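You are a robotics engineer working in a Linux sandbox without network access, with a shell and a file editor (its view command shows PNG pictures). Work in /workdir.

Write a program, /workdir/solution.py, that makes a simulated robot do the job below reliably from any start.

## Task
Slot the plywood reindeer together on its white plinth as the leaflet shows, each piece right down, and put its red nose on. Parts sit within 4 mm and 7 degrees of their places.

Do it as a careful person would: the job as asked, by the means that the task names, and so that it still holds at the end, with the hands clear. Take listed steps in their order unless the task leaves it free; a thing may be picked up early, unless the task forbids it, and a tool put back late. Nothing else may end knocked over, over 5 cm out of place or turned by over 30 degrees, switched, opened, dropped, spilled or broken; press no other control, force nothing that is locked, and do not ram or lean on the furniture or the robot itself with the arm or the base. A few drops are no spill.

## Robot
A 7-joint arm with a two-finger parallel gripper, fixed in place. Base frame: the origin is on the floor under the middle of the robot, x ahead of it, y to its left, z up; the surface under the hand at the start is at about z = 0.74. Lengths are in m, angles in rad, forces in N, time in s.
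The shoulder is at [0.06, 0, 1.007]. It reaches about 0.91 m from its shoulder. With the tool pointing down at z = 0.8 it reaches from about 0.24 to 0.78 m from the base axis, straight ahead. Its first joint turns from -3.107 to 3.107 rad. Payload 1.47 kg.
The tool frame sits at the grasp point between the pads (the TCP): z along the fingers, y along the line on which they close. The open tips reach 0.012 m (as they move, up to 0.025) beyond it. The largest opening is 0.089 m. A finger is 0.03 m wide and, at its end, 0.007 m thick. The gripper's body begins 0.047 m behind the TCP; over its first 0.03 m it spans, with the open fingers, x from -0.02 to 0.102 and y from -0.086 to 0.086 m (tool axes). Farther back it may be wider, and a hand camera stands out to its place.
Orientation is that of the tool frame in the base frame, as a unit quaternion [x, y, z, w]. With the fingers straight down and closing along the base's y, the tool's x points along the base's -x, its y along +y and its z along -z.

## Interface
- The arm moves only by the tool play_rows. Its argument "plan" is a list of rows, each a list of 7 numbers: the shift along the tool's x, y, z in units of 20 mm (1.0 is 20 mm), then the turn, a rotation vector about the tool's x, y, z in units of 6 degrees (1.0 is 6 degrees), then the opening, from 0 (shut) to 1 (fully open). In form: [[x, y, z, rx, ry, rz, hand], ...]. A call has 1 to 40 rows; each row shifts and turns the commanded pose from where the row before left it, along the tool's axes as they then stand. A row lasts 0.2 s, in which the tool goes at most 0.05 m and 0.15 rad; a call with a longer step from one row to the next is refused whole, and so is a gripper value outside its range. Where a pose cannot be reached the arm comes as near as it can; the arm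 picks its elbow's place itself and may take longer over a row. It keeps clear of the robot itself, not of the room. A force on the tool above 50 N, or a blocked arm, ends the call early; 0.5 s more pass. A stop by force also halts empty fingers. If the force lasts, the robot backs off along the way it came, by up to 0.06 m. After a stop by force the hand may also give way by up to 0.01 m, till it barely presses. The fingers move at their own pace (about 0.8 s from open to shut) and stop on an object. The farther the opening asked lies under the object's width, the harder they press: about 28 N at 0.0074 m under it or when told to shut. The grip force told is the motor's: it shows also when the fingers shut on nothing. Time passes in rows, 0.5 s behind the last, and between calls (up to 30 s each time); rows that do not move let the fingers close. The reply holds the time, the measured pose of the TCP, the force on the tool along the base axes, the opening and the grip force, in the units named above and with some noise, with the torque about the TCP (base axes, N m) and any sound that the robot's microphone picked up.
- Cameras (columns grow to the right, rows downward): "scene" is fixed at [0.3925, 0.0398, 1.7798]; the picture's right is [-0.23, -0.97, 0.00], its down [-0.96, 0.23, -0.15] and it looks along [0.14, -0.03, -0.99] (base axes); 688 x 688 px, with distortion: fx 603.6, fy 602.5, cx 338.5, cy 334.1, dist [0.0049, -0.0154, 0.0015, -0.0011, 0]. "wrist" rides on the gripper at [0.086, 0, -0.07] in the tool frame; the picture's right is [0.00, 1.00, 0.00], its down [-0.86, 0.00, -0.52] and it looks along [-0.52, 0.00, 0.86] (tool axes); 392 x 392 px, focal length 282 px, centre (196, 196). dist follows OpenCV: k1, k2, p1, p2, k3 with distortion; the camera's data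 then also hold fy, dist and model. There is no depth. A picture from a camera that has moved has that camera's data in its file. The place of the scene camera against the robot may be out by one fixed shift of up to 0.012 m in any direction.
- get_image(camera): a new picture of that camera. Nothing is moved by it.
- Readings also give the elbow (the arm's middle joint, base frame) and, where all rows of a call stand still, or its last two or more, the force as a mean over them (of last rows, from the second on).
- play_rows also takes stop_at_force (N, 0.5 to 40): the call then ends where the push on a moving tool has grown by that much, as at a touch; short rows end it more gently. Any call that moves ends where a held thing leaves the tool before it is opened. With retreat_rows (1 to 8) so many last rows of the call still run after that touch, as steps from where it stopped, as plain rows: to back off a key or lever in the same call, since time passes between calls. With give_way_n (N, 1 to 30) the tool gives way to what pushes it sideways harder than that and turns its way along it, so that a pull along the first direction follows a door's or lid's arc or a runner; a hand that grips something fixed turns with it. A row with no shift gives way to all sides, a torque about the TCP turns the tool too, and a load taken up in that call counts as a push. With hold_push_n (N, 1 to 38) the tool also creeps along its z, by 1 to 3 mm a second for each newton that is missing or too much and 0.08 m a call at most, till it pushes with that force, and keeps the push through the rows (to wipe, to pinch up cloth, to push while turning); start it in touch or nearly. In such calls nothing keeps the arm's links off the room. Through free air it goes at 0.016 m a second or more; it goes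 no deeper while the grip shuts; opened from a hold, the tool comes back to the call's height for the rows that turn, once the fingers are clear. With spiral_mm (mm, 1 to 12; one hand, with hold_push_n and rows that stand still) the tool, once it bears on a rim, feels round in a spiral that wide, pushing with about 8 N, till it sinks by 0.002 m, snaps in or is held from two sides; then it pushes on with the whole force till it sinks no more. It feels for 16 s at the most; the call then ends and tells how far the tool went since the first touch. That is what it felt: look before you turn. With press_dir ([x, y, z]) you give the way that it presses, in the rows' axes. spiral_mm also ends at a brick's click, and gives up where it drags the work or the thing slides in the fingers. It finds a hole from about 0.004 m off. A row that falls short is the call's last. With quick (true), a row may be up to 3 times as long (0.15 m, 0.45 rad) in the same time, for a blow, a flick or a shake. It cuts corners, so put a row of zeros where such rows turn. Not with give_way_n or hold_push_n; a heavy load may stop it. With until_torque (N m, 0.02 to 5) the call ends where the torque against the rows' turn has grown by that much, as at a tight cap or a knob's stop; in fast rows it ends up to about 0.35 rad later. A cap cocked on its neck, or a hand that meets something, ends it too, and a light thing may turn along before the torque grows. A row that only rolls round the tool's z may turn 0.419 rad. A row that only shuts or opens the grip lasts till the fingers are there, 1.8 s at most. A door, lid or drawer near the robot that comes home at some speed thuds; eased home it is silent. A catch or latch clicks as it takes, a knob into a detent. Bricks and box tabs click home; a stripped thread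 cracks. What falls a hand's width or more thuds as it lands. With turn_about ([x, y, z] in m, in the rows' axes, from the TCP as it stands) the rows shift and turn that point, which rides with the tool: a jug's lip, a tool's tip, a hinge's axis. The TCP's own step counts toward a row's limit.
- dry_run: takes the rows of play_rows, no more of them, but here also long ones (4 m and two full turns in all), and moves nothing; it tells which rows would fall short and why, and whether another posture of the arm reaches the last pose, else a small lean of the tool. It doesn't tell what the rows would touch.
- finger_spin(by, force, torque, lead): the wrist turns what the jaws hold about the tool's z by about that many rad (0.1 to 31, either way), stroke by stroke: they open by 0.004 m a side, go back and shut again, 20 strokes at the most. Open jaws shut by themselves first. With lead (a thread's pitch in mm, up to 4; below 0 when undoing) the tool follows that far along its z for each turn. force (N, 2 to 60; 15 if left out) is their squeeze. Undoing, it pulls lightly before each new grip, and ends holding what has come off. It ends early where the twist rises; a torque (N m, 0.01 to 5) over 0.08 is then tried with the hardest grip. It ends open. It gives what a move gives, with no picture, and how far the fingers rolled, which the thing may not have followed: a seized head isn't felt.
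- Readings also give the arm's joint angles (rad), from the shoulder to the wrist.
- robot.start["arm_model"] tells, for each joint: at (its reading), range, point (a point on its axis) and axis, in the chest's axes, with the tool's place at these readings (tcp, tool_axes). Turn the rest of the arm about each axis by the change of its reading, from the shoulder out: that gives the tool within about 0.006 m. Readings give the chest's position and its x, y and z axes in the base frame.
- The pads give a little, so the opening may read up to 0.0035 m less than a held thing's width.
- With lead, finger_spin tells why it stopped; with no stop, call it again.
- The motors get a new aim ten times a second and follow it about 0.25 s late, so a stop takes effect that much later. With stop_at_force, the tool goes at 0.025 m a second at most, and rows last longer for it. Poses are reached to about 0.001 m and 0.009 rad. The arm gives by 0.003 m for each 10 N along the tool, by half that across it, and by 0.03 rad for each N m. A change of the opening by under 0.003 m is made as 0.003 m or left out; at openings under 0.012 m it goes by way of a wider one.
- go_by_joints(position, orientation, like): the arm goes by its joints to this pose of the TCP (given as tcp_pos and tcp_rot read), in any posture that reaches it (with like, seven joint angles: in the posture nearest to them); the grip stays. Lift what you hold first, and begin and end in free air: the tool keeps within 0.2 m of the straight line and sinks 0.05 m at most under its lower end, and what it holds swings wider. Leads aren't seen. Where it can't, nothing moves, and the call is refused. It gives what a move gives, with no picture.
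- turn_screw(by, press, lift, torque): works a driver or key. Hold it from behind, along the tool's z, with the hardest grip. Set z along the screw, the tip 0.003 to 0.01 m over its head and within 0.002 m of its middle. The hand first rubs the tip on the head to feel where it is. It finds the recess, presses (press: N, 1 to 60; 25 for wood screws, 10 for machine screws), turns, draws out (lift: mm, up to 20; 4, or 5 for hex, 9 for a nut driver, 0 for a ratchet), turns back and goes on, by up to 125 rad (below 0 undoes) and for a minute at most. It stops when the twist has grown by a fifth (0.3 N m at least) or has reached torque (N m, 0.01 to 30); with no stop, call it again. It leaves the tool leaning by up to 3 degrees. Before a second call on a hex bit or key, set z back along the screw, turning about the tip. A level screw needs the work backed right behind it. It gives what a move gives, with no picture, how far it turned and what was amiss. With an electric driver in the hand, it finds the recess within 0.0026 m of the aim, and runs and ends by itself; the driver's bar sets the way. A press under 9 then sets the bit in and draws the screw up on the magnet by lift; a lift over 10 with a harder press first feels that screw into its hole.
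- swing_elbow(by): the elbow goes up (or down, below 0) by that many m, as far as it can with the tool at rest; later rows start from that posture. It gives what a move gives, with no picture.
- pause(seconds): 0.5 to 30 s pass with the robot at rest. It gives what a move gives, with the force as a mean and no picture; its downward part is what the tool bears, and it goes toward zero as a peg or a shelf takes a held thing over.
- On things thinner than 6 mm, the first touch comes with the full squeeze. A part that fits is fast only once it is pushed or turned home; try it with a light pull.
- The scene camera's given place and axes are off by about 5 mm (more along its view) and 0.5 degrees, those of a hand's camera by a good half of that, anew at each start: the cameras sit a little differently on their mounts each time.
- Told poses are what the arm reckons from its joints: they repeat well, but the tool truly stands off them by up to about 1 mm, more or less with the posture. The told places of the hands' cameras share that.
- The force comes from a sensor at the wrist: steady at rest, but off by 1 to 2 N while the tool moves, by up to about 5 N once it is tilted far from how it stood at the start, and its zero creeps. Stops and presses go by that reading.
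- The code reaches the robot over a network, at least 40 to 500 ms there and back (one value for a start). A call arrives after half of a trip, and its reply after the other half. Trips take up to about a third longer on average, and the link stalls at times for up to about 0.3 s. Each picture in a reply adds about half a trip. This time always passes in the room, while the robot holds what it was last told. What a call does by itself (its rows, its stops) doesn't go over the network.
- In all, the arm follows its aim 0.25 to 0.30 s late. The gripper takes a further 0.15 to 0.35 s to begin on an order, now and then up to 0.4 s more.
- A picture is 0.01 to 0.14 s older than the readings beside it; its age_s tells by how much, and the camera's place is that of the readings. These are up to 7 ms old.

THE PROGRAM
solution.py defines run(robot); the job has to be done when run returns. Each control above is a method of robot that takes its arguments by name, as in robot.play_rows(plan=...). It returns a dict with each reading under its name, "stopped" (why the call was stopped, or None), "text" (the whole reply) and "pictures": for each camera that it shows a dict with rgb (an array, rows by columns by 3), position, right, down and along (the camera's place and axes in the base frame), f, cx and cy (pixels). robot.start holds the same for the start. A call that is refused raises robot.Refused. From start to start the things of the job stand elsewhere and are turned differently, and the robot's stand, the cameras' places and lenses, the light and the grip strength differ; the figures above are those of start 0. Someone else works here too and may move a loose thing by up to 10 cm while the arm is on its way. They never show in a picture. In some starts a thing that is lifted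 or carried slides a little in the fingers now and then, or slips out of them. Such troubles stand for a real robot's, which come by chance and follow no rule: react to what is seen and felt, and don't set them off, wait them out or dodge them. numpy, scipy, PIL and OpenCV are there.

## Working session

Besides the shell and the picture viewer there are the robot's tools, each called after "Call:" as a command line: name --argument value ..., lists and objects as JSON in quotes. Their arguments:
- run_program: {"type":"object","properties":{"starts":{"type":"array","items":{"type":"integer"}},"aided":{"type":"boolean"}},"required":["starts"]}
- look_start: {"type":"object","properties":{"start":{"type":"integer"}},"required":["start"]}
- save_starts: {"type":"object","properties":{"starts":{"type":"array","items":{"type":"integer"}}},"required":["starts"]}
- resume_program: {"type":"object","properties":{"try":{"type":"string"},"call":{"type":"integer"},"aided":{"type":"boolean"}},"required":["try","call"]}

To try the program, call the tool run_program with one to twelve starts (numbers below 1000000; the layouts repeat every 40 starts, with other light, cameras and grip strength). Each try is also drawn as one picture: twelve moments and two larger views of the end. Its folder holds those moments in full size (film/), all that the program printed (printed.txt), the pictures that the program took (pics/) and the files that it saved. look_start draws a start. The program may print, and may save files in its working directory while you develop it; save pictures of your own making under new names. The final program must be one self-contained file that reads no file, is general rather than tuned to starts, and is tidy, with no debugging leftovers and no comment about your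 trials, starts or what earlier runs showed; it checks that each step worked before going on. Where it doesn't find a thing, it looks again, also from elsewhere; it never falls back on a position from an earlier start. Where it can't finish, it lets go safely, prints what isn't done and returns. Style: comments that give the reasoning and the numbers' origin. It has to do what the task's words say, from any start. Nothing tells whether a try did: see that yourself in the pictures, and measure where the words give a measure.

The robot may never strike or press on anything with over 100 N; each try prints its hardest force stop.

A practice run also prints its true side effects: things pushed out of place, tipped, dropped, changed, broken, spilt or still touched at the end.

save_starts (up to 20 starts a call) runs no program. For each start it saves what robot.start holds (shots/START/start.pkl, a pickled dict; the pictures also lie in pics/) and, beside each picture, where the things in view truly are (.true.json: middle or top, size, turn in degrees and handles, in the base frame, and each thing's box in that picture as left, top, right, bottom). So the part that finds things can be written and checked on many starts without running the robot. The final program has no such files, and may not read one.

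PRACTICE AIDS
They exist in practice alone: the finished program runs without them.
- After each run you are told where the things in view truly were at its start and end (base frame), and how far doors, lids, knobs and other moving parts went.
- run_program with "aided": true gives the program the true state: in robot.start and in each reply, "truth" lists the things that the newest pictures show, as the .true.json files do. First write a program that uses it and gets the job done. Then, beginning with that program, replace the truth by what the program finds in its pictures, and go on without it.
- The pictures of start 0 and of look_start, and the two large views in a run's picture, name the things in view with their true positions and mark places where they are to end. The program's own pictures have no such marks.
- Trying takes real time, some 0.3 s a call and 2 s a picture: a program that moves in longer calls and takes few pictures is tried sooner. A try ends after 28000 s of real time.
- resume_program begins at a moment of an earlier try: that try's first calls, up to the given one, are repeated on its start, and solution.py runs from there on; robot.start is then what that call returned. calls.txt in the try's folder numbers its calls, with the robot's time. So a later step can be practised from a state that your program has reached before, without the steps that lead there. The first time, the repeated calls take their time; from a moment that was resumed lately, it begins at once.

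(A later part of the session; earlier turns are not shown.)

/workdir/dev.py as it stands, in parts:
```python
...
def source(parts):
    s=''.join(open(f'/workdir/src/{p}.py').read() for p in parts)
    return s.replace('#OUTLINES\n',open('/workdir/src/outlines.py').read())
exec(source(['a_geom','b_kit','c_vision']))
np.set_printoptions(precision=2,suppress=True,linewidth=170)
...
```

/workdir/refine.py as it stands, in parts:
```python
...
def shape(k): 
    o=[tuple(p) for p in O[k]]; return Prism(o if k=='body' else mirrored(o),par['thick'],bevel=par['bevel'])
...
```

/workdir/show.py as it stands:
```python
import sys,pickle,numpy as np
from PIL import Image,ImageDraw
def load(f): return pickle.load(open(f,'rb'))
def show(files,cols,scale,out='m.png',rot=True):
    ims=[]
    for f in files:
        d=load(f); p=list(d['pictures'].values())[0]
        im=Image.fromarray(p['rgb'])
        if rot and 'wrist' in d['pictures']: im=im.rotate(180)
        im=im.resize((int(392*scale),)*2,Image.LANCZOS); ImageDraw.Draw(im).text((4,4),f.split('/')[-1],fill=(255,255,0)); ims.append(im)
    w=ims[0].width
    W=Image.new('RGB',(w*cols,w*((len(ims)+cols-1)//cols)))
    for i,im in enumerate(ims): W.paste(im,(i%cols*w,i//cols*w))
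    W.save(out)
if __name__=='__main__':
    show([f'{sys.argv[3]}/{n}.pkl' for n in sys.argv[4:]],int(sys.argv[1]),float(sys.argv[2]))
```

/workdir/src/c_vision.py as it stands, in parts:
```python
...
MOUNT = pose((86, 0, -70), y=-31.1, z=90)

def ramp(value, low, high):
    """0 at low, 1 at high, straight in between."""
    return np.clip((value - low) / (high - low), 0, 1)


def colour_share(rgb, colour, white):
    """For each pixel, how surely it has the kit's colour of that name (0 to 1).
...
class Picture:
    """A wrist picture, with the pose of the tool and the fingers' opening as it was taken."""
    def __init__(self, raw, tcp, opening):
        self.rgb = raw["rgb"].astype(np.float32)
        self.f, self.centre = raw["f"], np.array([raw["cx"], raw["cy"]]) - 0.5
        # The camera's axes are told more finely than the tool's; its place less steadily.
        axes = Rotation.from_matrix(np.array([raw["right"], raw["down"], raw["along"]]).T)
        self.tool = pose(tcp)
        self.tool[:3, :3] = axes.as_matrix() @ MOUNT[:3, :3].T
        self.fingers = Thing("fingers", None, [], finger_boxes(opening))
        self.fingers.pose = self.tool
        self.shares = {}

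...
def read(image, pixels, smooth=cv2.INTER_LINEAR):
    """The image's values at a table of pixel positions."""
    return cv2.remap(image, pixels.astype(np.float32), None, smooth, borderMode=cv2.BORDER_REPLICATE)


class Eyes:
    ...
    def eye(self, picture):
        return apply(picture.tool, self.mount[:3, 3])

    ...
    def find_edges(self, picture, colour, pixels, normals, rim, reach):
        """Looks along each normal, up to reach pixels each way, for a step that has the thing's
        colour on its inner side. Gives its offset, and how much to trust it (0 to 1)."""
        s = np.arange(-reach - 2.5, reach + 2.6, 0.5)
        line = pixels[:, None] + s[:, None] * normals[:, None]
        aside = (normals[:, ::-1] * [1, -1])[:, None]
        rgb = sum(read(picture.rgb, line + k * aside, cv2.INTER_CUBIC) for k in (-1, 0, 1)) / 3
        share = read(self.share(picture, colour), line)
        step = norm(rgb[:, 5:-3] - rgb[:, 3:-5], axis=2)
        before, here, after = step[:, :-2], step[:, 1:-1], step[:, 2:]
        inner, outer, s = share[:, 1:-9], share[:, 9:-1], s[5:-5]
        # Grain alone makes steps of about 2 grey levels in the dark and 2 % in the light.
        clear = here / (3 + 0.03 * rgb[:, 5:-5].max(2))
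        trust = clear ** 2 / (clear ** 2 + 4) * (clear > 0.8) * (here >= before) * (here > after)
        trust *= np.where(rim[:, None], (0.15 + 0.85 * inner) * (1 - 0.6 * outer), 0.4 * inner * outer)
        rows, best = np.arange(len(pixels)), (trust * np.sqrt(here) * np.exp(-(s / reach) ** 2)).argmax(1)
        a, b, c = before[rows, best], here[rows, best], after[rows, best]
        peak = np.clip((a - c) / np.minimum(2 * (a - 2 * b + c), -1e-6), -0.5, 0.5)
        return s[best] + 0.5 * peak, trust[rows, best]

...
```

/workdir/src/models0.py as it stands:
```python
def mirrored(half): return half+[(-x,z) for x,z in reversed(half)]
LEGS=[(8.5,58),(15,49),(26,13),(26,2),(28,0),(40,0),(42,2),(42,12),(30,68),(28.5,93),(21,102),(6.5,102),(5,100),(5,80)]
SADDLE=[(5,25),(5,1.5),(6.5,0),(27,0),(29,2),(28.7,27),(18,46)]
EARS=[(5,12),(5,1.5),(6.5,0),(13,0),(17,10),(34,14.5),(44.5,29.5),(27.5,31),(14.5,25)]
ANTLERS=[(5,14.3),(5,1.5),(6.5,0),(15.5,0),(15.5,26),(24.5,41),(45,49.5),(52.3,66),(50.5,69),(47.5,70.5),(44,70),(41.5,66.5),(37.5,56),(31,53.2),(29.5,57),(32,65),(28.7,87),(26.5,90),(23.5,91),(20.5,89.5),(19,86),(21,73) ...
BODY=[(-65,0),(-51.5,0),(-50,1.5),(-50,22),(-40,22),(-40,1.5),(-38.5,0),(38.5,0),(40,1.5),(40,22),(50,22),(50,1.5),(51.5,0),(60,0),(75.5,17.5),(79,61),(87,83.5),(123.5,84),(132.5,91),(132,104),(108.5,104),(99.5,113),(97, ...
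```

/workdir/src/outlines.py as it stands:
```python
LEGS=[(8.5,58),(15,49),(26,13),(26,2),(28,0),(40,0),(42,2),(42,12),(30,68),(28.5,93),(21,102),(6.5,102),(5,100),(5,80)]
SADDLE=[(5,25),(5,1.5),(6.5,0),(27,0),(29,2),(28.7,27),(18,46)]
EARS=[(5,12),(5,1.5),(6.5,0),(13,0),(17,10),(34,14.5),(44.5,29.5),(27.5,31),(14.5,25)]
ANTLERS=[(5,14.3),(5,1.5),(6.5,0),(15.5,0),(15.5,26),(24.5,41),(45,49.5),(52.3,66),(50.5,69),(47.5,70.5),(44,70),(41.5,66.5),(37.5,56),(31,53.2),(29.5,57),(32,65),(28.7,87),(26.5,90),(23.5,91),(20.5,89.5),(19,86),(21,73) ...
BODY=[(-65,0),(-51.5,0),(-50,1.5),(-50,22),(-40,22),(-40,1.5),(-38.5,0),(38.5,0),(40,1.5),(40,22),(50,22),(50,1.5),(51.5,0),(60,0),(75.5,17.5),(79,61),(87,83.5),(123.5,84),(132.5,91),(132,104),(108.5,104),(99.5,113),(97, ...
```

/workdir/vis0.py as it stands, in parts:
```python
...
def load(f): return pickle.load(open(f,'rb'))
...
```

View /workdir/start0/pics/000_scene.png

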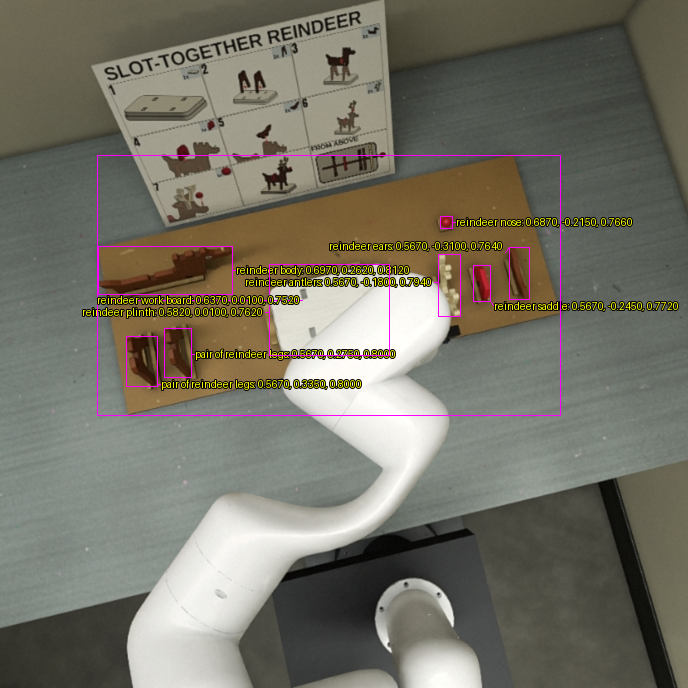

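```bash
cd /workdir && ls runs/017_start4 runs/014_start0 runs/015_start8 | head -300 | tr '\n' ' '; cat asm4.py | head -60
```

```text
runs/014_start0: antlers_after.pkl antlers_down.pkl antlers_grip.pkl antlers_hover.pkl antlers_open.pkl antlers_pre.pkl body_after.pkl body_down.pkl body_grip.pkl body_hover.pkl body_open.pkl body_pre.pkl calls.txt ears_after.pkl ears_down.pkl ears_grip.pkl ears_hover.pkl ears_open.pkl ears_pre.pkl film film.png leg1_after.pkl leg1_down.pkl leg1_grip.pkl leg1_hover.pkl leg1_open.pkl leg1_pre.pkl leg2_after.pkl leg2_down.pkl leg2_grip.pkl leg2_hover.pkl leg2_open.pkl leg2_pre.pkl nose_grip.pkl nose_lost.pkl nose_pre.pkl pics printed.txt saddle_after.pkl saddle_down.pkl saddle_grip.pkl saddle_hover.pkl saddle_open.pkl saddle_pre.pkl solution.py  runs/015_start8: antlers_after.pkl antlers_grip.pkl antlers_pre.pkl antlers_w0.pkl antlers_w1.pkl antlers_w2.pkl antlers_w3.pkl body_after.pkl body_grip.pkl body_pre.pkl body_w0.pkl body_w1.pkl body_w2.pkl body_w3.pkl calls.txt ears_after.pkl ears_grip.pkl ears_pre.pkl ears_w0.pkl ears_w1.pkl ears_w2.pkl ears_w3.pkl film film.png leg1_after.pkl leg1_grip.pkl leg1_pre.pkl leg1_w0.pkl leg1_w1.pkl leg1_w2.pkl leg1_w3.pkl leg2_after.pkl leg2_grip.pkl leg2_pre.pkl leg2_w0.pkl leg2_w1.pkl leg2_w2.pkl leg2_w3.pkl log.txt nose_grip.pkl nose_lost.pkl nose_pre.pkl nose_w0.pkl pics printed.txt saddle_after.pkl saddle_grip.pkl saddle_pre.pkl saddle_w0.pkl saddle_w1.pkl saddle_w2.pkl saddle_w3.pkl solution.py  runs/017_start4: antlers_after.pkl antlers_grip.pkl antlers_pre.pkl antlers_w0.pkl antlers_w1.pkl antlers_w2.pkl antlers_w3.pkl back0.pkl back1.pkl back2.pkl block0.pkl block1.pkl body_after.pkl body_grip.pkl body_pre.pkl body_w0.pkl body_w1.pkl body_w2.pkl body_w3.pkl cal0.pkl cal1.pkl cal2.pkl cal3.pkl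 cal4.pkl cal5.pkl cal6.pkl calls.txt ears_after.pkl ears_grip.pkl ears_pre.pkl ears_w0.pkl ears_w1.pkl ears_w2.pkl ears_w3.pkl emptyL0.pkl emptyL1.pkl emptyS0.pkl emptyS1.pkl emptyS2.pkl film film.png front0.pkl front1.pkl front2.pkl front3.pkl g0_30.pkl g0_60.pkl g0_89.pkl g0_9.pkl g1_30.pkl g1_60.pkl g1_89.pkl g1_9.pkl head0.pkl leg1_after.pkl leg1_grip.pkl leg1_pre.pkl leg1_w0.pkl leg1_w1.pkl leg1_w2.pkl leg1_w3.pkl leg2_after.pkl leg2_grip.pkl leg2_pre.pkl leg2_w0.pkl leg2_w1.pkl leg2_w2.pkl leg2_w3.pkl log.txt nose0.pkl nose1.pkl nose_after.pkl nose_grip.pkl nose_pre.pkl nose_w0.pkl nose_w1.pkl nose_w2.pkl nose_w3.pkl pics printed.txt rackB0.pkl rackB1.pkl rackL0.pkl rackL1.pkl rackL2.pkl rackN0.pkl rackN1.pkl rackS0.pkl rackS1.pkl rackS2.pkl saddle_after.pkl saddle_grip.pkl saddle_pre.pkl saddle_w0.pkl saddle_w1.pkl saddle_w2.pkl saddle_w3.pkl side0.pkl solution.py w0.pkl w10.pkl w20.pkl w30.pkl w45.pkl w60.pkl w75.pkl w89.pkl from dev import *
R='runs/017_start4/'
def mk(n,c,o): return Thing(n,c,[Prism(o,9)])
plinth=make_plinth(); plinth.pose=pose((582,60,775),z=-90)
E=Eyes([plinth])
cal=[pic(R+f'cal{i}.pkl') for i in range(7)]
print(E.fit([plinth],cal,[5,5,5,.1,.1,2],(8,4,2,2),calibrate=True),E.last)
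l1,l2,body,sad,ears,ant=mk('l1','brown',mirrored(LEGS)),mk('l2','brown',mirrored(LEGS)),mk('body','brown',BODY),mk('sad','red',mirrored(SADDLE)),mk('ears','brown',mirrored(EARS)),mk('ant','cream',mirrored(ANTLERS))
nose=Thing('nose','red',[NOSE])
P=plinth.pose; B=P@pose((0,0,46)); Z=pose(z=90)
l1.pose=P@pose((45,0,-12))@Z; l2.pose=P@pose((-45,0,-12))@Z; body.pose=B; sad.pose=B@pose((-8,0,21))@Z; ears.pose=B@pose((60,0,104))@Z; ant.pose=B@pose((84,0,100.5))@Z; nose.pose=B@pose((122,0,104))
E.things=[plinth,l1,l2,body,sad,ears,ant,nose]
ps={n:pic(R+n+'.pkl') for n in 'front0 front1 front2 front3 nose0 nose1 side0 back0 back1 back2 head0'.split()}
print(E.fit(E.things,list(ps.values()),[2,2,1,.1,.1,1]),E.last)
for t in E.things:
    a=E.fit([t],list(ps.values()),[2,2,2,2,2,2]); print(t.name,round(a,2),twist_of(inv(plinth.pose)@t.pose@(inv(Z) if t in(l1,l2,sad,ears,ant) else np.eye(4))),E.last[2:])
def ro(t,p,ur,vr,sc):
    y=4.5*np.sign(apply(inv(t.pose),E.eye(p))[1])
    im=rect(E,p,t.pose,ur,vr,sc,y,0.55)
    o=t.shapes[0].corners; q=np.c_[(o[:,0]-ur[0])*sc,(vr[1]-o[:,1])*sc]
    for a in q: cv2.circle(im,tuple(np.round(a).astype(int)),2,(0,255,0),-1)
    return im
if __name__=='__main__':
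    sheet([ro(ears,ps['head0'],(-52,52),(-10,95),7),ro(ears,ps['back0'],(-52,52),(-10,95),7),ro(ant,ps['front0'],(-55,55),(-6,95),7),ro(sad,ps['back0'],(-52,52),(-30,65),7)],2)
```

```bash
cd /workdir && python3 show.py 4 1 runs/017_start4 side0 front0 back0 head0 rackL0 rackB0 rackS0 rackN0 cal0 emptyS0 block0 nose_w3
```

```text
(no output)
```

View /workdir/m.png

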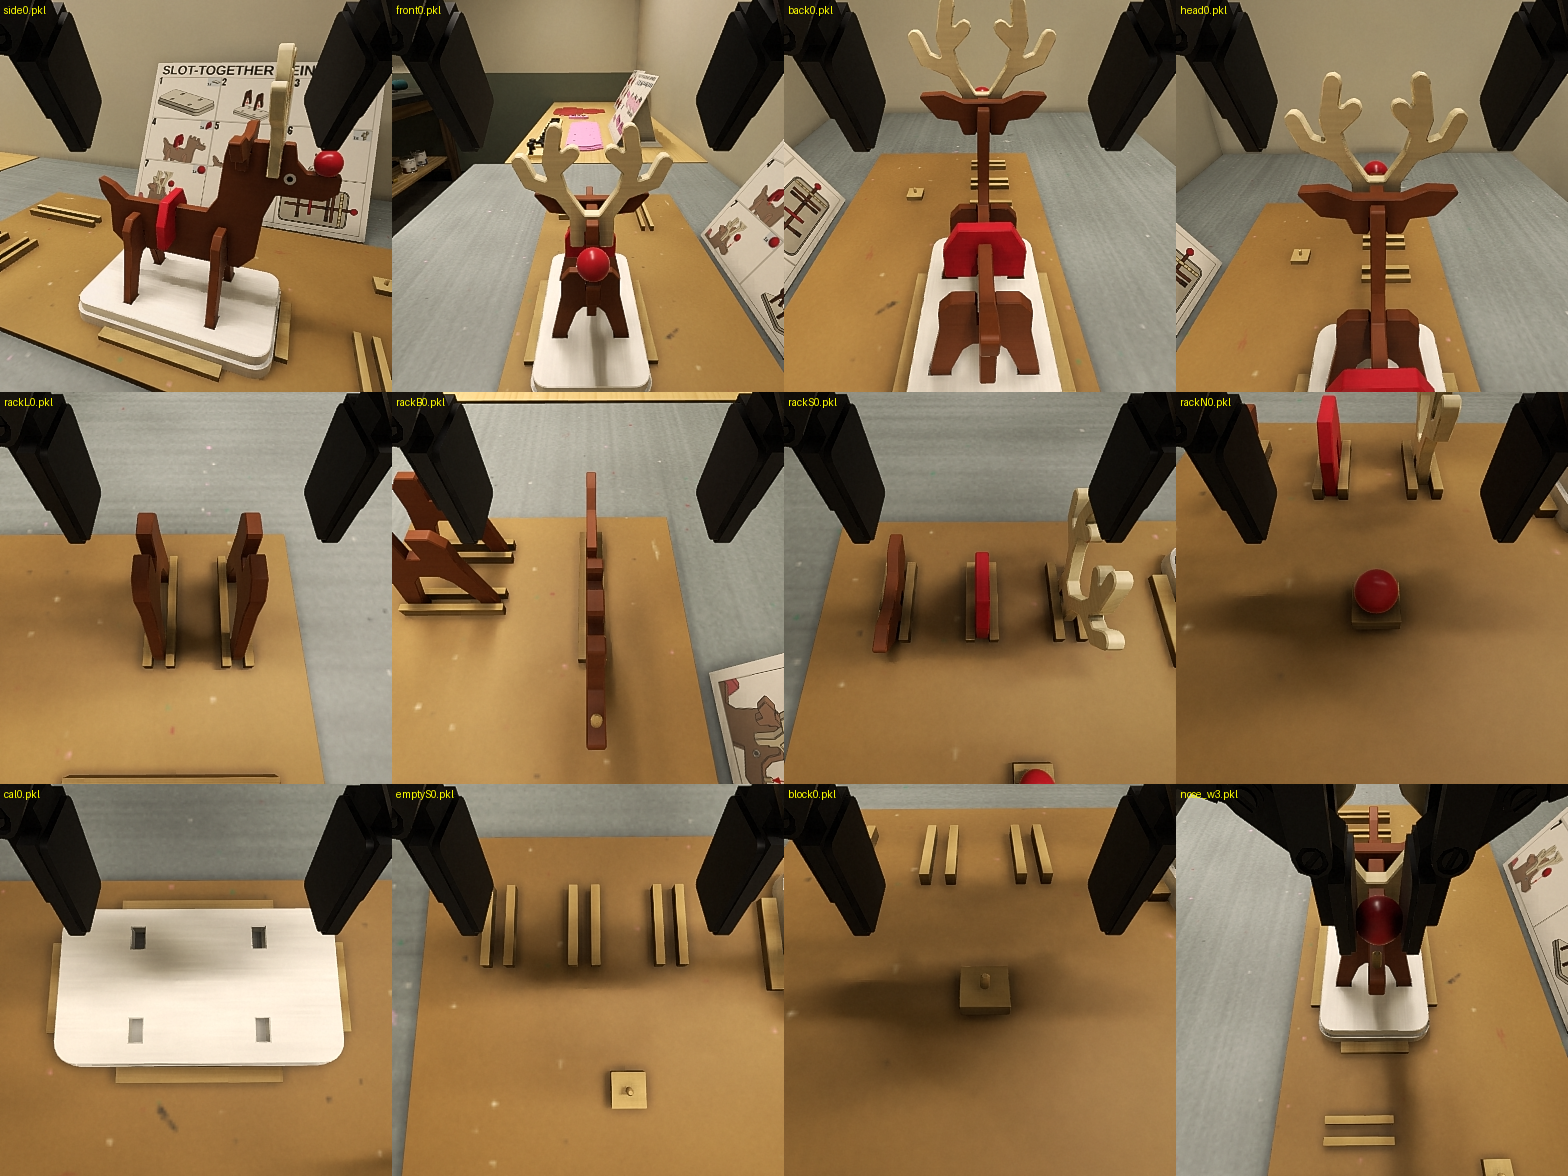

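```bash
cd /workdir && python3 - <<'E'
import pickle,numpy as np
np.set_printoptions(precision=4,suppress=True,linewidth=170)
d=pickle.load(open('shots/0/start.pkl','rb'))
print(d.keys()); print(d['arm_model']); print(d['text'][:1500])
for i in range(0,30,3):
    d=pickle.load(open(f'shots/{i}/start.pkl','rb'))
    print(i,d['tcp_pos'],d['tcp_rot'],d['width'],{k:d[k] for k in d if 'chest' in k},d['arm_model']['joints'][1]['point'] if 'joints' in d['arm_model'] else '')
d=pickle.load(open('runs/017_start4/cal0.pkl','rb')); print({k:v for k,v in d.items() if k not in('pictures','truth')}); print({k:v for k,v in d['pictures']['wrist'].items() if k!='rgb'})
E
```

```text
dict_keys(['stopped', 'text', 't', 'tcp_pos', 'tcp_rot', 'ft_force', 'wrist_torque', 'width', 'grip_force', 'joint angles', 'elbow', 'chest position', 'chest axes', 'pictures', 'arm_model'])
{'at': [1.40202, 1.0931, -2.06804, 2.07781, 0.90879, 1.71863, 2.29022], 'range': [[-3.05433, 3.05433], [-2.02458, 2.05949], [-3.05433, 3.05433], [-0.05236, 3.15905], [-3.05433, 3.05433], [-1.65806, 3.10669], [-3.05433, 3.05433]], 'point': [[0.06, 0.0, 0.0], [0.06, 0.0, 0.0], [0.1037, 0.2565, 0.1347], [0.1473, 0.2374, 0.157], [0.4122, 0.0285, 0.2544], [0.4122, 0.0285, 0.2544], [0.4623, -0.0286, 0.1574]], 'axis': [[0.0, 0.0, 1.0], [-0.9858, 0.168, 0.0], [0.1492, 0.8754, 0.4598], [0.5381, 0.3182, -0.7805], [0.6528, -0.7431, 0.1471], [0.7514, 0.6599, -0.0005], [-0.0005, -0.0001, -1.0]], 'slides': [False, False, False, False, False, False, False], 'tcp': [0.4622, -0.0287, 0.0076], 'tool_axes': [[-1.0, -0.0012, 0.0005], [-0.0012, 1.0, -0.0001], [-0.0005, -0.0001, -1.0]]}
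t: 0.0
tcp_pos: [0.4623, -0.0287, 1.0145]
tcp_rot: [-0.001, 1.0, 0.0, 0.0]
ft_force: [0.0, 0.0, 0.0]
wrist_torque: [0.0, 0.0, 0.0]
width: 0.0888
grip_force: 0.0
joint angles: [1.401, 1.093, -2.068, 2.077, 0.909, 1.719, 2.29]
elbow: [0.1469, 0.2369, 1.1639]
chest position: [0.0, 0.0001, 1.007]
chest axes: [[1.0, -0.0002, 0.0], [0.0002, 1.0, 0.0], [0.0, 0.0, 1.0]]
0 [0.4623, -0.0287, 1.0145] [-0.001, 1.0, 0.0, 0.0] 0.0888 {'chest position': [0.0, 0.0001, 1.007], 'chest axes': [[1.0, -0.0002, 0.0], [0.0002, 1.0, 0.0], [0.0, 0.0, 1.0]]} 
3 [0.3767, -0.1079, 1.087] [0.0, 1.0, 0.0, 0.0] 0.0889 {'chest position': [0.0, 0.0, 1.0071], 'chest axes': [[1.0, 0.0, 0.0], [0.0, 1.0, 0.0], [0.0, 0.0, 1.0]]} 
6 [0.4545, -0.0886, 1.0033] [0.0, 1.0, 0.001, 0.0] 0.0888 {'chest position': [-0.0, 0.0, 1.0072], 'chest axes': [[1.0, -0.0002, 0.0], [0.0002, 1.0, 0.0], [0.0, 0.0, 1.0]]} 
9 [0.412, 0.21, 1.0388] [0.0, 1.0, 0.0, -0.001] 0.0887 {'chest position': [-0.0001, 0.0, 1.0071], 'chest axes': [[1.0, -0.0002, 0.0], [0.0002, 1.0, 0.0], [0.0, 0.0, 1.0]]} 
12 [0.3825, 0.2364, 1.0579] [0.0, 1.0, 0.0, 0.0] 0.0889 {'chest position': [0.0001, 0.0002, 1.0069], 'chest axes': [[1.0, -0.0002, 0.0], [0.0002, 1.0, 0.0], [0.0, 0.0, 1.0]]} 
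15 [0.4113, -0.2122, 1.0334] [0.0, 1.0, 0.0, 0.0] 0.0888 {'chest position': [-0.0001, 0.0, 1.0072], 'chest axes': [[1.0, 0.0, 0.0], [0.0, 1.0, 0.0], [0.0, 0.0, 1.0]]} 
18 [0.3902, 0.2487, 1.0814] [-0.001, 1.0, 0.0, 0.001] 0.0888 {'chest position': [-0.0001, 0.0001, 1.0071], 'chest axes': [[1.0, 0.0, 0.0], [0.0, 1.0, 0.0], [0.0, 0.0, 1.0]]} 
21 [0.3492, 0.1561, 1.069] [0.001, 1.0, 0.0, -0.001] 0.0888 {'chest position': [-0.0001, -0.0, 1.0071], 'chest axes': [[1.0, -0.0002, 0.0], [0.0002, 1.0, 0.0], [0.0, 0.0, 1.0]]} 
24 [0.3849, -0.1391, 1.0921] [0.0, 1.0, 0.0, 0.0] 0.0887 {'chest position': [0.0001, -0.0001, 1.007], 'chest axes': [[1.0, -0.0002, 0.0], [0.0002, 1.0, 0.0], [0.0, 0.0, 1.0]]} 
27 [0.4532, 0.0072, 1.0392] [0.0, 1.0, 0.0, 0.001] 0.0888 {'chest position': [0.0002, 0.0001, 1.007], 'chest axes': [[1.0, -0.0002, 0.0], [0.0002, 1.0, 0.0], [0.0, 0.0, 1.0]]} 
{'stopped': None, 'text': 'taken', 't': 6.8, 'tcp_pos': [0.5614, 0.0599, 0.8758], 'tcp_rot': [0.983, 0.0, 0.184, 0.0], 'ft_force': [0.4, 0.0, -0.2], 'mean force': [0.63, 0.03, -0.55], 'wrist_torque': [-0.01, 0.05, 0.01], 'width': 0.0888, 'grip_force': 0.0, 'joint angles': [0.058, 0.061, 0.061, 2.4, -0.15, 0.318, 0.253], 'elbow': [0.13, 0.0071, 1.296], "joints allow a turn about the tool's z of": [2.793, -3.316], 'chest position': [-0.0001, 0.0001, 1.0069], 'chest axes': [[1.0, 0.0, 0.0], [0.0, 1.0, 0.0], [0.0, 0.0, 1.0]], 'taken': ''}
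{'position': array([0.6174, 0.0589, 0.9725]), 'right': array([-0.0008, -1.    , -0.0004]), 'down': array([-0.985 ,  0.0007,  0.1728]), 'along': array([-0.1728,  0.0005, -0.985 ]), 'f': 281.5, 'cx': 196.0, 'cy': 196.0, 'age_s': 0.041}
```

```bash
cd /workdir && cp -r src src_old && cat > src/a_geom.py <<'E'
import cv2
import numpy as np
from scipy.spatial import cKDTree
from scipy.spatial.transform import Rotation

# --------------------------------------------------------------------------------------------------
# Poses: 4 x 4 matrices (or stacks of them), in millimetres and degrees
# --------------------------------------------------------------------------------------------------

inv = np.linalg.inv
norm = np.linalg.norm
UP = np.array([0.0, 0.0, 1.0])


def pose(place=(0, 0, 0), **turns):
    """A pose at place, turned about its own axes in the order given: pose(p, z=90, y=10)."""
    T = np.eye(4)
    T[:3, 3] = place
    for axis, angle in turns.items():
        T[:3, :3] = T[:3, :3] @ Rotation.from_euler(axis, angle, degrees=True).as_matrix()
    return T


def twisted(twist):
    """The pose for six numbers, a shift and a rotation vector; or a stack of poses for rows."""
    twist = np.array(twist, float)
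    T = np.tile(np.eye(4), twist.shape[:-1] + (1, 1))
    T[..., :3, 3] = twist[..., :3]
    T[..., :3, :3] = Rotation.from_rotvec(twist[..., 3:], degrees=True).as_matrix()
    return T


def twist_of(T):
    turn = Rotation.from_matrix(T[..., :3, :3]).as_rotvec(degrees=True)
    return np.concatenate([T[..., :3, 3], turn], -1)


def raised(T, height):
    return pose(height * UP) @ T


def apply(T, points):
    """Points carried by a pose; for a stack of poses, one set of points for each."""
    points = np.asarray(points, float)
    shift = T[..., :3, 3] if points.ndim == 1 else T[..., None, :3, 3]
    return points @ np.swapaxes(T[..., :3, :3], -1, -2) + shift


def unit(v):
    return v / (norm(v, axis=-1, keepdims=True) + 1e-12)


def dot(a, b):
    return (a * b).sum(-1)


def angle_between(a, b):
    return np.degrees(np.arccos(np.clip(dot(unit(a), unit(b)), -1, 1)))


def turn_between(a, b):
    """The rotation vector of the shortest turn from direction a to direction b."""
    return unit(np.cross(a, b)) * angle_between(a, b)[..., None]


def heading(direction):
    return np.degrees(np.arctan2(direction[..., 1], direction[..., 0]))


def wrap(angle):
    return (angle + 180) % 360 - 180


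def ramp(value, low, high):
    """0 at low, 1 at high, straight in between."""
    return np.clip((value - low) / (high - low), 0, 1)


def spaced(low, high, step):
    """From low to high, both included, in equal steps no longer than step."""
    return np.linspace(low, high, int(np.ceil(abs(high - low) / step)) + 1)


def lattice(*axes):
    return np.stack(np.meshgrid(*axes, indexing="ij"), -1).reshape(-1, len(axes))


def all_round(count):
    """Directions spread evenly over the sphere, on a spiral that turns by the golden angle."""
    z, turn = np.linspace(1, -1, count), 2.39996 * np.arange(count)
    return np.c_[np.sqrt(1 - z * z) * np.cos(turn), np.sqrt(1 - z * z) * np.sin(turn), z]


# --------------------------------------------------------------------------------------------------
# Shapes: what room they take, what they hide, and which of their edges a camera sees
# --------------------------------------------------------------------------------------------------

class Prism:
    """An outline in the x-z plane of frame, given anticlockwise, with a thickness along y."""

    def __init__(self, outline, thick, frame=np.eye(4), holes=(), bevel=0.5, creases=True):
        self.loops = [np.array(outline, float)] + [np.array(hole, float)[::-1] for hole in holes]
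        self.corners = np.vstack(self.loops)
        self.sides = np.vstack([np.roll(loop, -1, 0) - loop for loop in self.loops])
        self.half, self.bevel, self.creases = thick / 2, bevel, creases
        self.frame, self.local = frame, inv(frame)
        self.low, self.high = self.corners.min(0), self.corners.max(0)
        self.centre = apply(frame, np.insert((self.low + self.high) / 2, 1, 0))
        self.radius = np.hypot(norm(self.high - self.low) / 2, self.half)
        self.samples = None

    def contains(self, xz):
        a, d = self.corners, self.sides
        x, z = xz[:, :1], xz[:, 1:]
        crossing = a[:, 0] + (z - a[:, 1]) * d[:, 0] / (d[:, 1] + 1e-9)
        return (((a[:, 1] > z) != (a[:, 1] + d[:, 1] > z)) & (x < crossing)).sum(1) % 2 == 1

    def skin(self, step):
        """Points all over the surface and along its edges, about step apart."""
        rim = np.vstack([a + np.outer(spaced(0, 1, step / norm(d))[:-1], d)
                         for a, d in zip(self.corners, self.sides)])
        face = lattice(*(spaced(a, b, step)[1:-1] for a, b in zip(self.low, self.high)))
        face = face[self.contains(face)]
        points = [np.insert(rim, 1, y, axis=1) for y in spaced(-self.half, self.half, step)]
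        points += [np.insert(face, 1, y, axis=1) for y in (-self.half, self.half)]
        return apply(self.frame, np.vstack(points))

    def patches(self, step):
        """The surface as patches step long: their middles, and their normals scaled by the area."""
        face = lattice(*(np.arange(a + step / 2, b, step) for a, b in zip(self.low, self.high)))
        face = face[self.contains(face)]
        ends = np.cumsum(norm(self.sides, axis=1))
        run = np.arange(step / 2, ends[-1], step)
        side = np.searchsorted(ends, run)
        along = unit(self.sides[side])
        rim = self.corners[side] + self.sides[side] + along * (run - ends[side])[:, None]
        points = [np.insert(rim, 1, 0, axis=1)]
        areas = [np.insert(along[:, ::-1] * [1, -1], 1, 0, axis=1) * step * 2 * self.half]
        for sign in (-1, 1):
            points.append(np.insert(face, 1, sign * self.half, axis=1))
            areas.append(np.tile([0, sign * step ** 2, 0], (len(face), 1)))
        return apply(self.frame, np.vstack(points)), np.vstack(areas) @ self.frame[:3, :3].T

    def polygons(self, eye):
        """Polygons that together cover the prism in any picture."""
        near, far = (apply(self.frame, np.insert(self.loops[0], 1, y, axis=1))
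                     for y in (-self.half, self.half))
        return [near, far, *np.stack([near, np.roll(near, 1, 0), np.roll(far, 1, 0), far], 1)]

    def hides(self, eye, points):
        """Whether the prism lies between each point and the eye."""
        hidden = norm(np.cross(self.centre - points, unit(eye - points)), axis=1) < self.radius
        if not hidden.any():
            return hidden
        start = apply(self.local, points[hidden])
        ray = apply(self.local, eye) - start
        # The stretch of each ray between the two faces, laid into the outline's plane.
        t = (np.array([-self.half, self.half]) - start[:, 1:2]) / (ray[:, 1:2] + 1e-9)
        t = np.clip(np.sort(t), 0, 1)
        p = (start + ray * t[:, :1])[:, ::2]
        d = (ray * (t[:, 1:] - t[:, :1]))[:, None, ::2]
        gap, side = self.corners - p[:, None], self.sides
        det = d[..., 0] * side[:, 1] - d[..., 1] * side[:, 0] + 1e-12
        s = (gap[..., 0] * side[:, 1] - gap[..., 1] * side[:, 0]) / det
        u = (gap[..., 0] * d[..., 1] - gap[..., 1] * d[..., 0]) / det
        crossed = ((s > 0) & (s < 1) & (u >= 0) & (u < 1)).any(1)
        hidden[hidden] = (t[:, 1] > t[:, 0]) & (crossed | self.contains(p))
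        return hidden

    def sample_edges(self):
        """Rows of: point, direction, normals of the two faces that meet there, convex, bevel."""
        across, rows = np.array([0, 1.0, 0]), []
        for loop in self.loops:
            corners = np.insert(loop, 1, 0, axis=1)
            sides = np.roll(corners, -1, 0) - corners
            normals = unit(np.cross(across, sides))
            for corner, side, normal, last in zip(corners, sides, normals, np.roll(normals, 1, 0)):
                # Samples stay 1 mm off the corners, where the picture's blur bends an edge.
                length = norm(side)
                for s in np.arange(1.25 + (length - 2.5) % 1.5 / 2, length - 1, 1.5):
                    for face in (across, -across):
                        point = corner + side * s / length + face * self.half
                        point -= (face + normal) * self.bevel
                        rows.append([*point, *unit(side), *normal, *face, 1, self.bevel])
                for y in np.linspace(-0.55, 0.55, 5) * self.half:
                    convex = dot(last, side) < 0
                    rows.append([*(corner + across * y), *across, *normal, *last, convex, 0])
        return np.array(rows)

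    def edges(self, eye):
        """Edge points that face the eye, their outward normals across the line of sight, and
        which of them lie on the silhouette (the others are creases between two visible faces)."""
        if self.samples is None:
            self.samples = self.sample_edges()
        point, along, n1, n2, convex, bevel = np.split(self.samples, [3, 6, 9, 12, 13], axis=1)
        sight = unit(apply(self.local, eye) - point)
        c1, c2 = dot(n1, sight), dot(n2, sight)
        rim = (c1 * c2 < 0) & (convex[:, 0] > 0)
        # A crease shows if its faces differ by 25 degrees and neither is seen nearly edge on.
        crease = (np.minimum(c1, c2) > 0.25) & (dot(n1, n2) < 0.9) & self.creases
        out = unit(np.cross(along, sight))
        out *= np.where(dot(out, n1 + n2) < 0, -1, 1)[:, None]
        point = point + bevel * np.where(rim[:, None], out, unit(n1 + n2))
        keep = rim | crease
        return apply(self.frame, point[keep]), out[keep] @ self.frame[:3, :3].T, rim[keep]


def box(x, y, z, frame=np.eye(4)):
    """The prism between the given limits along each axis of frame."""
    (x0, x1), (y0, y1), (z0, z1) = sorted(x), sorted(y), sorted(z)
    outline = [(x0, z0), (x1, z0), (x1, z1), (x0, z1)]
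    return Prism(outline, y1 - y0, frame @ pose((0, (y0 + y1) / 2, 0)))


class Ball:
    """A ball that stands on a flat in the plane z = 0, with a hole in the middle of the flat."""

    def __init__(self, radius, height, hole):
        self.radius, self.hole = radius, hole
        self.centre = np.array([0, 0, height - radius])
        self.flat = np.sqrt(radius ** 2 - self.centre[2] ** 2)

    def patches(self, step):
        normals = all_round(int(4 * np.pi * (self.radius / step) ** 2))
        points = self.centre + self.radius * normals
        points[:, 2] = np.maximum(points[:, 2], 0)
        return points, normals * step ** 2

    def skin(self, step):
        return self.patches(step)[0]

    def polygons(self, eye):
        return [self.centre + self.radius * self.horizon(eye)]

    def hides(self, eye, points):
        ray, to_centre = unit(eye - points), self.centre - points
        return (dot(ray, to_centre) > 3) & (norm(np.cross(to_centre, ray), axis=1) < self.radius)

    def horizon(self, eye):
        """The sphere's normals along its silhouette."""
        turn = np.radians(np.arange(0, 360, 6.0))[:, None]
        sight, sine = unit(eye - self.centre), self.radius / norm(eye - self.centre)
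        a = unit(np.cross(sight, [0.36, 0.48, 0.8]))
        ring = np.cos(turn) * a + np.sin(turn) * np.cross(sight, a)
        return sine * sight + np.sqrt(1 - sine ** 2) * ring

    def edges(self, eye):
        out = self.horizon(eye)
        point = self.centre + self.radius * out
        keep = point[:, 2] > 0
        return point[keep], out[keep], np.ones(keep.sum(), bool)
E
cat > src/b_kit.py <<'E'


# --------------------------------------------------------------------------------------------------
# The kit. Its measures were taken from wrist pictures rectified onto the faces of the parts.
# A piece's frame has x along the ply, y across it and z up, with the origin at its lower edge.
# --------------------------------------------------------------------------------------------------

def mirrored(half):
    return half + [(-x, z) for x, z in reversed(half)]


def rounded(length, width, radius):
    """The outline of a rectangle with round corners."""
    return [(sx * (length / 2 - radius) + radius * np.cos(np.radians(start + a)),
             sz * (width / 2 - radius) + radius * np.sin(np.radians(start + a)))
            for sx, sz, start in ((1, 1, 0), (-1, 1, 90), (-1, -1, 180), (1, -1, 270))
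            for a in (0, 22.5, 45, 67.5, 90)]


PLY = 9.0
LEGS = mirrored([
    (8.3, 57), (15.1, 49.1), (26.9, 13.5), (26, 2.5), (27.5, 0), (40.5, 0), (42, 2.5), (42.2, 12.1),
    (29.8, 69.2), (28.6, 92.2), (20.9, 102), (6.4, 102), (5, 99.5), (5, 80)])
SADDLE = mirrored([(5, 24.5), (5, 2.6), (7, 0.3), (28.7, 0.5), (28.7, 26.1), (17.9, 45.7)])
EARS = mirrored([
    (5, 12), (5, 2.5), (6.9, 0), (14.9, 0.2), (18.9, 11.5), (34.1, 13.6), (45.1, 29.5), (28, 31.2),
    (14.4, 25)])
ANTLERS = mirrored([
    (5, 13.9), (5, 2.5), (7, 0), (15.7, 0.4), (15.9, 26.3), (24.8, 40.5), (45.3, 48.6),
    (52.5, 65.1), (51.4, 69.3), (47.7, 70.8), (44.3, 69.4), (42.8, 66.6), (38.2, 55.7), (31, 52.9),
    (29.6, 56.9), (32.9, 65.3), (28.7, 86.9), (26.7, 90), (23.4, 90.7), (20.4, 89.3), (19, 86),
    (21.1, 71.9), (15, 76.4), (10.6, 76.5), (8, 72.8), (9.4, 68.6), (19.8, 59.4), (18.4, 47.6),
    (5.3, 27)])
BODY = [
    (-65.2, 0.5), (-52, 0.5), (-50, 2.7), (-50, 22), (-40, 22), (-40, 2.7), (-38, 0.5), (38, 0.5),
    (40, 2.7), (40, 22), (50, 22), (50, 2.7), (52, 0.5), (60.5, 0.3), (75.8, 16.5), (79.8, 60.4),
    (87.9, 82.6), (123.9, 82.7), (133.7, 90.4), (133.2, 103.4), (109, 103.5), (100.6, 111.9),
    (97.7, 125.5), (92, 125.7), (89, 123.7), (89.7, 113.4), (79.9, 113.6), (79.4, 123.1),
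    (77.6, 125.7), (68, 125.7), (65.2, 123.5), (65.8, 115.5), (55.9, 115.7), (55.4, 123.6),
    (53.8, 126), (46.8, 125), (42.8, 107.9), (38.3, 70.4), (28.2, 56.4), (-1.7, 56.9), (-2.5, 53.7),
    (-2.5, 44.3), (-12.8, 44.4), (-13, 54.1), (-14.8, 56.5), (-58.4, 56.8), (-72.4, 70.1),
    (-86.9, 75.4), (-86.7, 60.9), (-77.2, 47.7), (-79.4, 14.6)]
NOSE = Ball(radius=10.5, height=19.0, hole=3.0)
PEG = (122.2, 0, 103.6)  # its foot on the body's snout
PLINTH_HEIGHT = 26.0
BOARD_THICKNESS = 9.0


class Thing:
    """Something in the room. Its shapes are matched with pictures; its rest only takes up room."""

    def __init__(self, name, colour, shapes, rest=(), grain=3.0):
        self.name, self.colour, self.grain = name, colour, grain
        self.shapes, self.solids = shapes, [*shapes, *rest]
        self.pose = None  # unknown; else in the base frame, or in the tool frame while it is held
        self.held = False

    @cached_property
    def skin(self):
        return np.vstack([solid.skin(self.grain) for solid in self.solids])

    @cached_property
    def patches(self):
        """About a hundred patches, whatever the thing's size."""
        area = norm(self.shapes[0].patches(2.0)[1], axis=1).sum()
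        return self.shapes[0].patches(np.sqrt(area / 100))

    @cached_property
    def middle(self):
        points, areas = self.shapes[0].patches(2.0)
        return np.average(points, 0, norm(areas, axis=1))

    @property
    def place(self):
        return apply(self.pose, self.middle)

    def pose_in(self, picture):
        return picture.tool @ self.pose if self.held else self.pose


def make_plinth():
    """Two tiers; the origin is in the middle of the top, with x toward the reindeer's head."""
    mortises = [[(x - 5.2, z - 8.5), (x + 5.2, z - 8.5), (x + 5.2, z + 8.5), (x - 5.2, z + 8.5)]
                for x in (-45, 45) for z in (-34, 34)]
    upper = Prism(rounded(204, 114, 15), 20, pose((0, 0, -10), x=90), mortises, creases=False)
    lower = Prism(rounded(210, 120, 18), 14, pose((0, 0, -19), x=90), creases=False)
    return Thing("plinth", "white", [upper], [lower], grain=5.0)


def fingertip(opening):
    """How far the tips reach beyond the TCP: the fingers swing on links 55 mm long."""
    return np.sqrt(55.0 ** 2 - (opening / 2 - 8.9) ** 2) - 30.0


def finger_limits(opening):
    """The two fingers as boxes in the tool frame: thin ends, thick roots, and the links behind."""
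    tip, y = fingertip(opening), opening / 2
    limits = [((-15, 15), (y, y + 7), (tip - 14, tip)),
              ((-15, 15), (y, y + 14), (tip - 50, tip - 14)),
              ((-18, 18), (y, y + 26), (tip - 60, tip - 48)),
              ((-18, 18), (y, y + 52 - opening / 9), (tip - 105, tip - 60))]
    return [(x, sorted(np.multiply(y, side)), z) for x, y, z in limits for side in (-1, 1)]
E
sed -i 's/^import cv2$/from functools import cached_property\n\nimport cv2/' src/a_geom.py
python3 --version; python3 -c "import scipy,cv2,numpy;print(scipy.__version__,cv2.__version__,numpy.__version__)"
cat > src/d_arm.py <<'E'


# --------------------------------------------------------------------------------------------------
# Moving
# --------------------------------------------------------------------------------------------------

OPEN = 88.8  # the widest opening
ELBOW_UP = [0, 0, 0, 1.8, 0, 1.35, 0]  # joint angles that leave the wrist most room to turn


class Setback(Exception):
    """A step did not work. The job goes on from a new look at things."""


def hand_pose(place, yaw, lean=0):
    """Fingers down; at yaw 180 they close along y and the camera is on the far side. A lean tips
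    the fingers toward the camera's side, which lifts the camera."""
    return pose(place, z=yaw, y=180 - lean)


def swing_and_spin(T):
    """The tool's attitude as a swing away from straight down, and a spin about the upright that
    is counted from 'camera away from the robot', where the last joint is in mid range."""
    swing = turn_between(-UP, T[..., :3, 2])
    x_axis = Rotation.from_rotvec(-swing, degrees=True).apply(T[..., :3, 0].copy())
    return swing, wrap(heading(x_axis) - heading(T[..., :3, 3]))


def between(a, b, step):
    """Poses from a (left out) to b, at most step mm and 7 degrees apart. The hand never spins
    through 'camera toward the robot', where the last joint has its ends."""
    ends = []
    for T in (a, b):
        swing, spin = swing_and_spin(T)
        ends.append(np.r_[T[:3, 3], swing, 180 + spin + heading(T[:3, 3])])
    change = ends[1] - ends[0]
    count = int(max(norm(change[:3]) / step, (norm(change[3:6]) + abs(change[6])) / 7)) + 1
    return [twisted(v[:6]) @ hand_pose((0, 0, 0), v[6]) for v in np.linspace(*ends, count + 1)[1:]]


class Arm:
    """The robot's calls, in millimetres and poses."""

    def __init__(self, robot):
        self.robot, self.reply = robot, robot.start
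        self.shoulder = 1000 * np.add(robot.start["chest position"], robot.start["arm_model"]["point"][1])
        self.opening = OPEN  # as asked for

    @property
    def pose(self):
        T = pose(1000 * np.array(self.reply["tcp_pos"]))
        T[:3, :3] = Rotation.from_quat(self.reply["tcp_rot"]).as_matrix()
        return T

    @property
    def width(self):
        return 1000 * self.reply["width"]

    def rows(self, path):
        poses = np.array([self.pose, *path])
        steps = twist_of(inv(poses[:-1]) @ poses[1:]) / [20, 20, 20, 6, 6, 6]
        return [[*map(float, step), float(self.opening / OPEN)] for step in steps]

    def can_follow(self, path):
        """Asks the robot whether all of the path is in reach; one call takes 40 rows."""
        path = [path[i] for i in np.unique(np.linspace(0, len(path) - 1, 40).round().astype(int))]
        try:
            return "every row is in reach" in self.robot.dry_run(plan=self.rows(path))["text"]
        except self.robot.Refused:
            return False

    def follow(self, path, touch=None):
        """Goes along the path and comes to rest. With touch (N) it goes slowly and stops at that
        force; gives whether it did."""
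        rows = self.rows([*path, path[-1], path[-1]])
        guard = {"stop_at_force": touch} if touch else {}
        for first in range(0, len(rows), 40):
            self.reply = self.robot.play_rows(plan=rows[first:first + 40], **guard)
            stopped = self.reply["stopped"]
            if stopped and touch and "left the tool" not in stopped:
                return True
            if stopped:
                raise Setback(stopped)
        if norm(self.pose[:3, 3] - path[-1][:3, 3]) > 12:
            raise Setback("the arm fell short of its goal")
        return False

    def straight(self, goal, step=15, touch=None):
        return self.follow(between(self.pose, goal, step), touch)

    def grip(self, opening):
        self.opening = min(opening, OPEN)
        self.reply = self.robot.play_rows(plan=[[0, 0, 0, 0, 0, 0, float(self.opening / OPEN)]])

    def unfold(self, goal):
        """Goes to goal by the joints, into the elbow-up posture."""
        turn = Rotation.from_matrix(goal[:3, :3]).as_quat()
        self.reply = self.robot.go_by_joints(
            position=(goal[:3, 3] / 1000).tolist(), orientation=turn.tolist(), like=ELBOW_UP)

    def picture(self):
        raw = self.robot.get_image(camera="wrist")["pictures"]["wrist"]
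        return Picture(raw, self.pose[:3, 3], self.width)
E
python3 - <<'E'
s=open('/workdir/src/c_vision.py').read()
s=s.replace('''def ramp(value, low, high):
    """0 at low, 1 at high, straight in between."""
    return np.clip((value - low) / (high - low), 0, 1)


''','')
s=s.replace('finger_boxes(opening))','[box(*limits) for limits in finger_limits(opening)])')
open('/workdir/src/c_vision.py','w').write(s)
s=open('/workdir/dev.py').read()
s=s.replace("    return s.replace('#OUTLINES\\n',open('/workdir/src/outlines.py').read())","    return s")
open('/workdir/dev.py','w').write(s)
E
rm src/outlines.py src/models0.py
cat > ex5.py <<'E'

import pickle
def run(robot):
    a=Arm(robot)
    def snap(name):
        r={**a.reply,**robot.get_image(camera='wrist')}; pickle.dump(r,open(name+'.pkl','wb')); return r
    def view(target,dist,yaw,pitch):
        T=hand_pose((0,0,0),yaw,pitch-31.1); T[:3,3]=np.array(target)-T[:3,:3]@(MOUNT[:3,2]*dist+MOUNT[:3,3]); return T
    log=open('log.txt','w')
    def go(T):
        a.straight(T,40); print(twist_of(inv(T)@a.pose).round(2),a.reply['joint angles'],a.reply['t'],file=log)
    a.unfold(hand_pose((480,0,1100),180))
    for i,y in enumerate((340,170,0,-170,-340)):
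        go(view((560,y,740),460,180,0)); snap(f'sv{i}')
    t=robot.get_image(camera='scene')['truth']; t=t['things'] if isinstance(t,dict) else t
    c=np.array([x for x in t if 'plinth' in x['name']][0]['centre'])*1000; c[2]=775
    pickle.dump(t,open('truth.pkl','wb'))
    for i,(d,yaw,pitch) in enumerate([(220,90,40),(200,135,10),(200,180,35),(200,225,10),(220,270,40)]):
        go(view(c,d,yaw,pitch)); snap(f'cal{i}')
    print(robot.dry_run(plan=a.rows([hand_pose((700,0,1000),180),hand_pose((900,0,1000),180),hand_pose((500,0,1000),180)])),file=log)
    print(robot.dry_run(plan=a.rows(between(a.pose,hand_pose((500,0,1000),180),100))),file=log)
E
python3 -c "
import dev
open('solution.py','w').write(dev.source(['a_geom','b_kit','c_vision','d_arm'])+open('ex5.py').read())"
```

```text
Python 3.13.15
1.16.1 4.12.0 2.3.5
```

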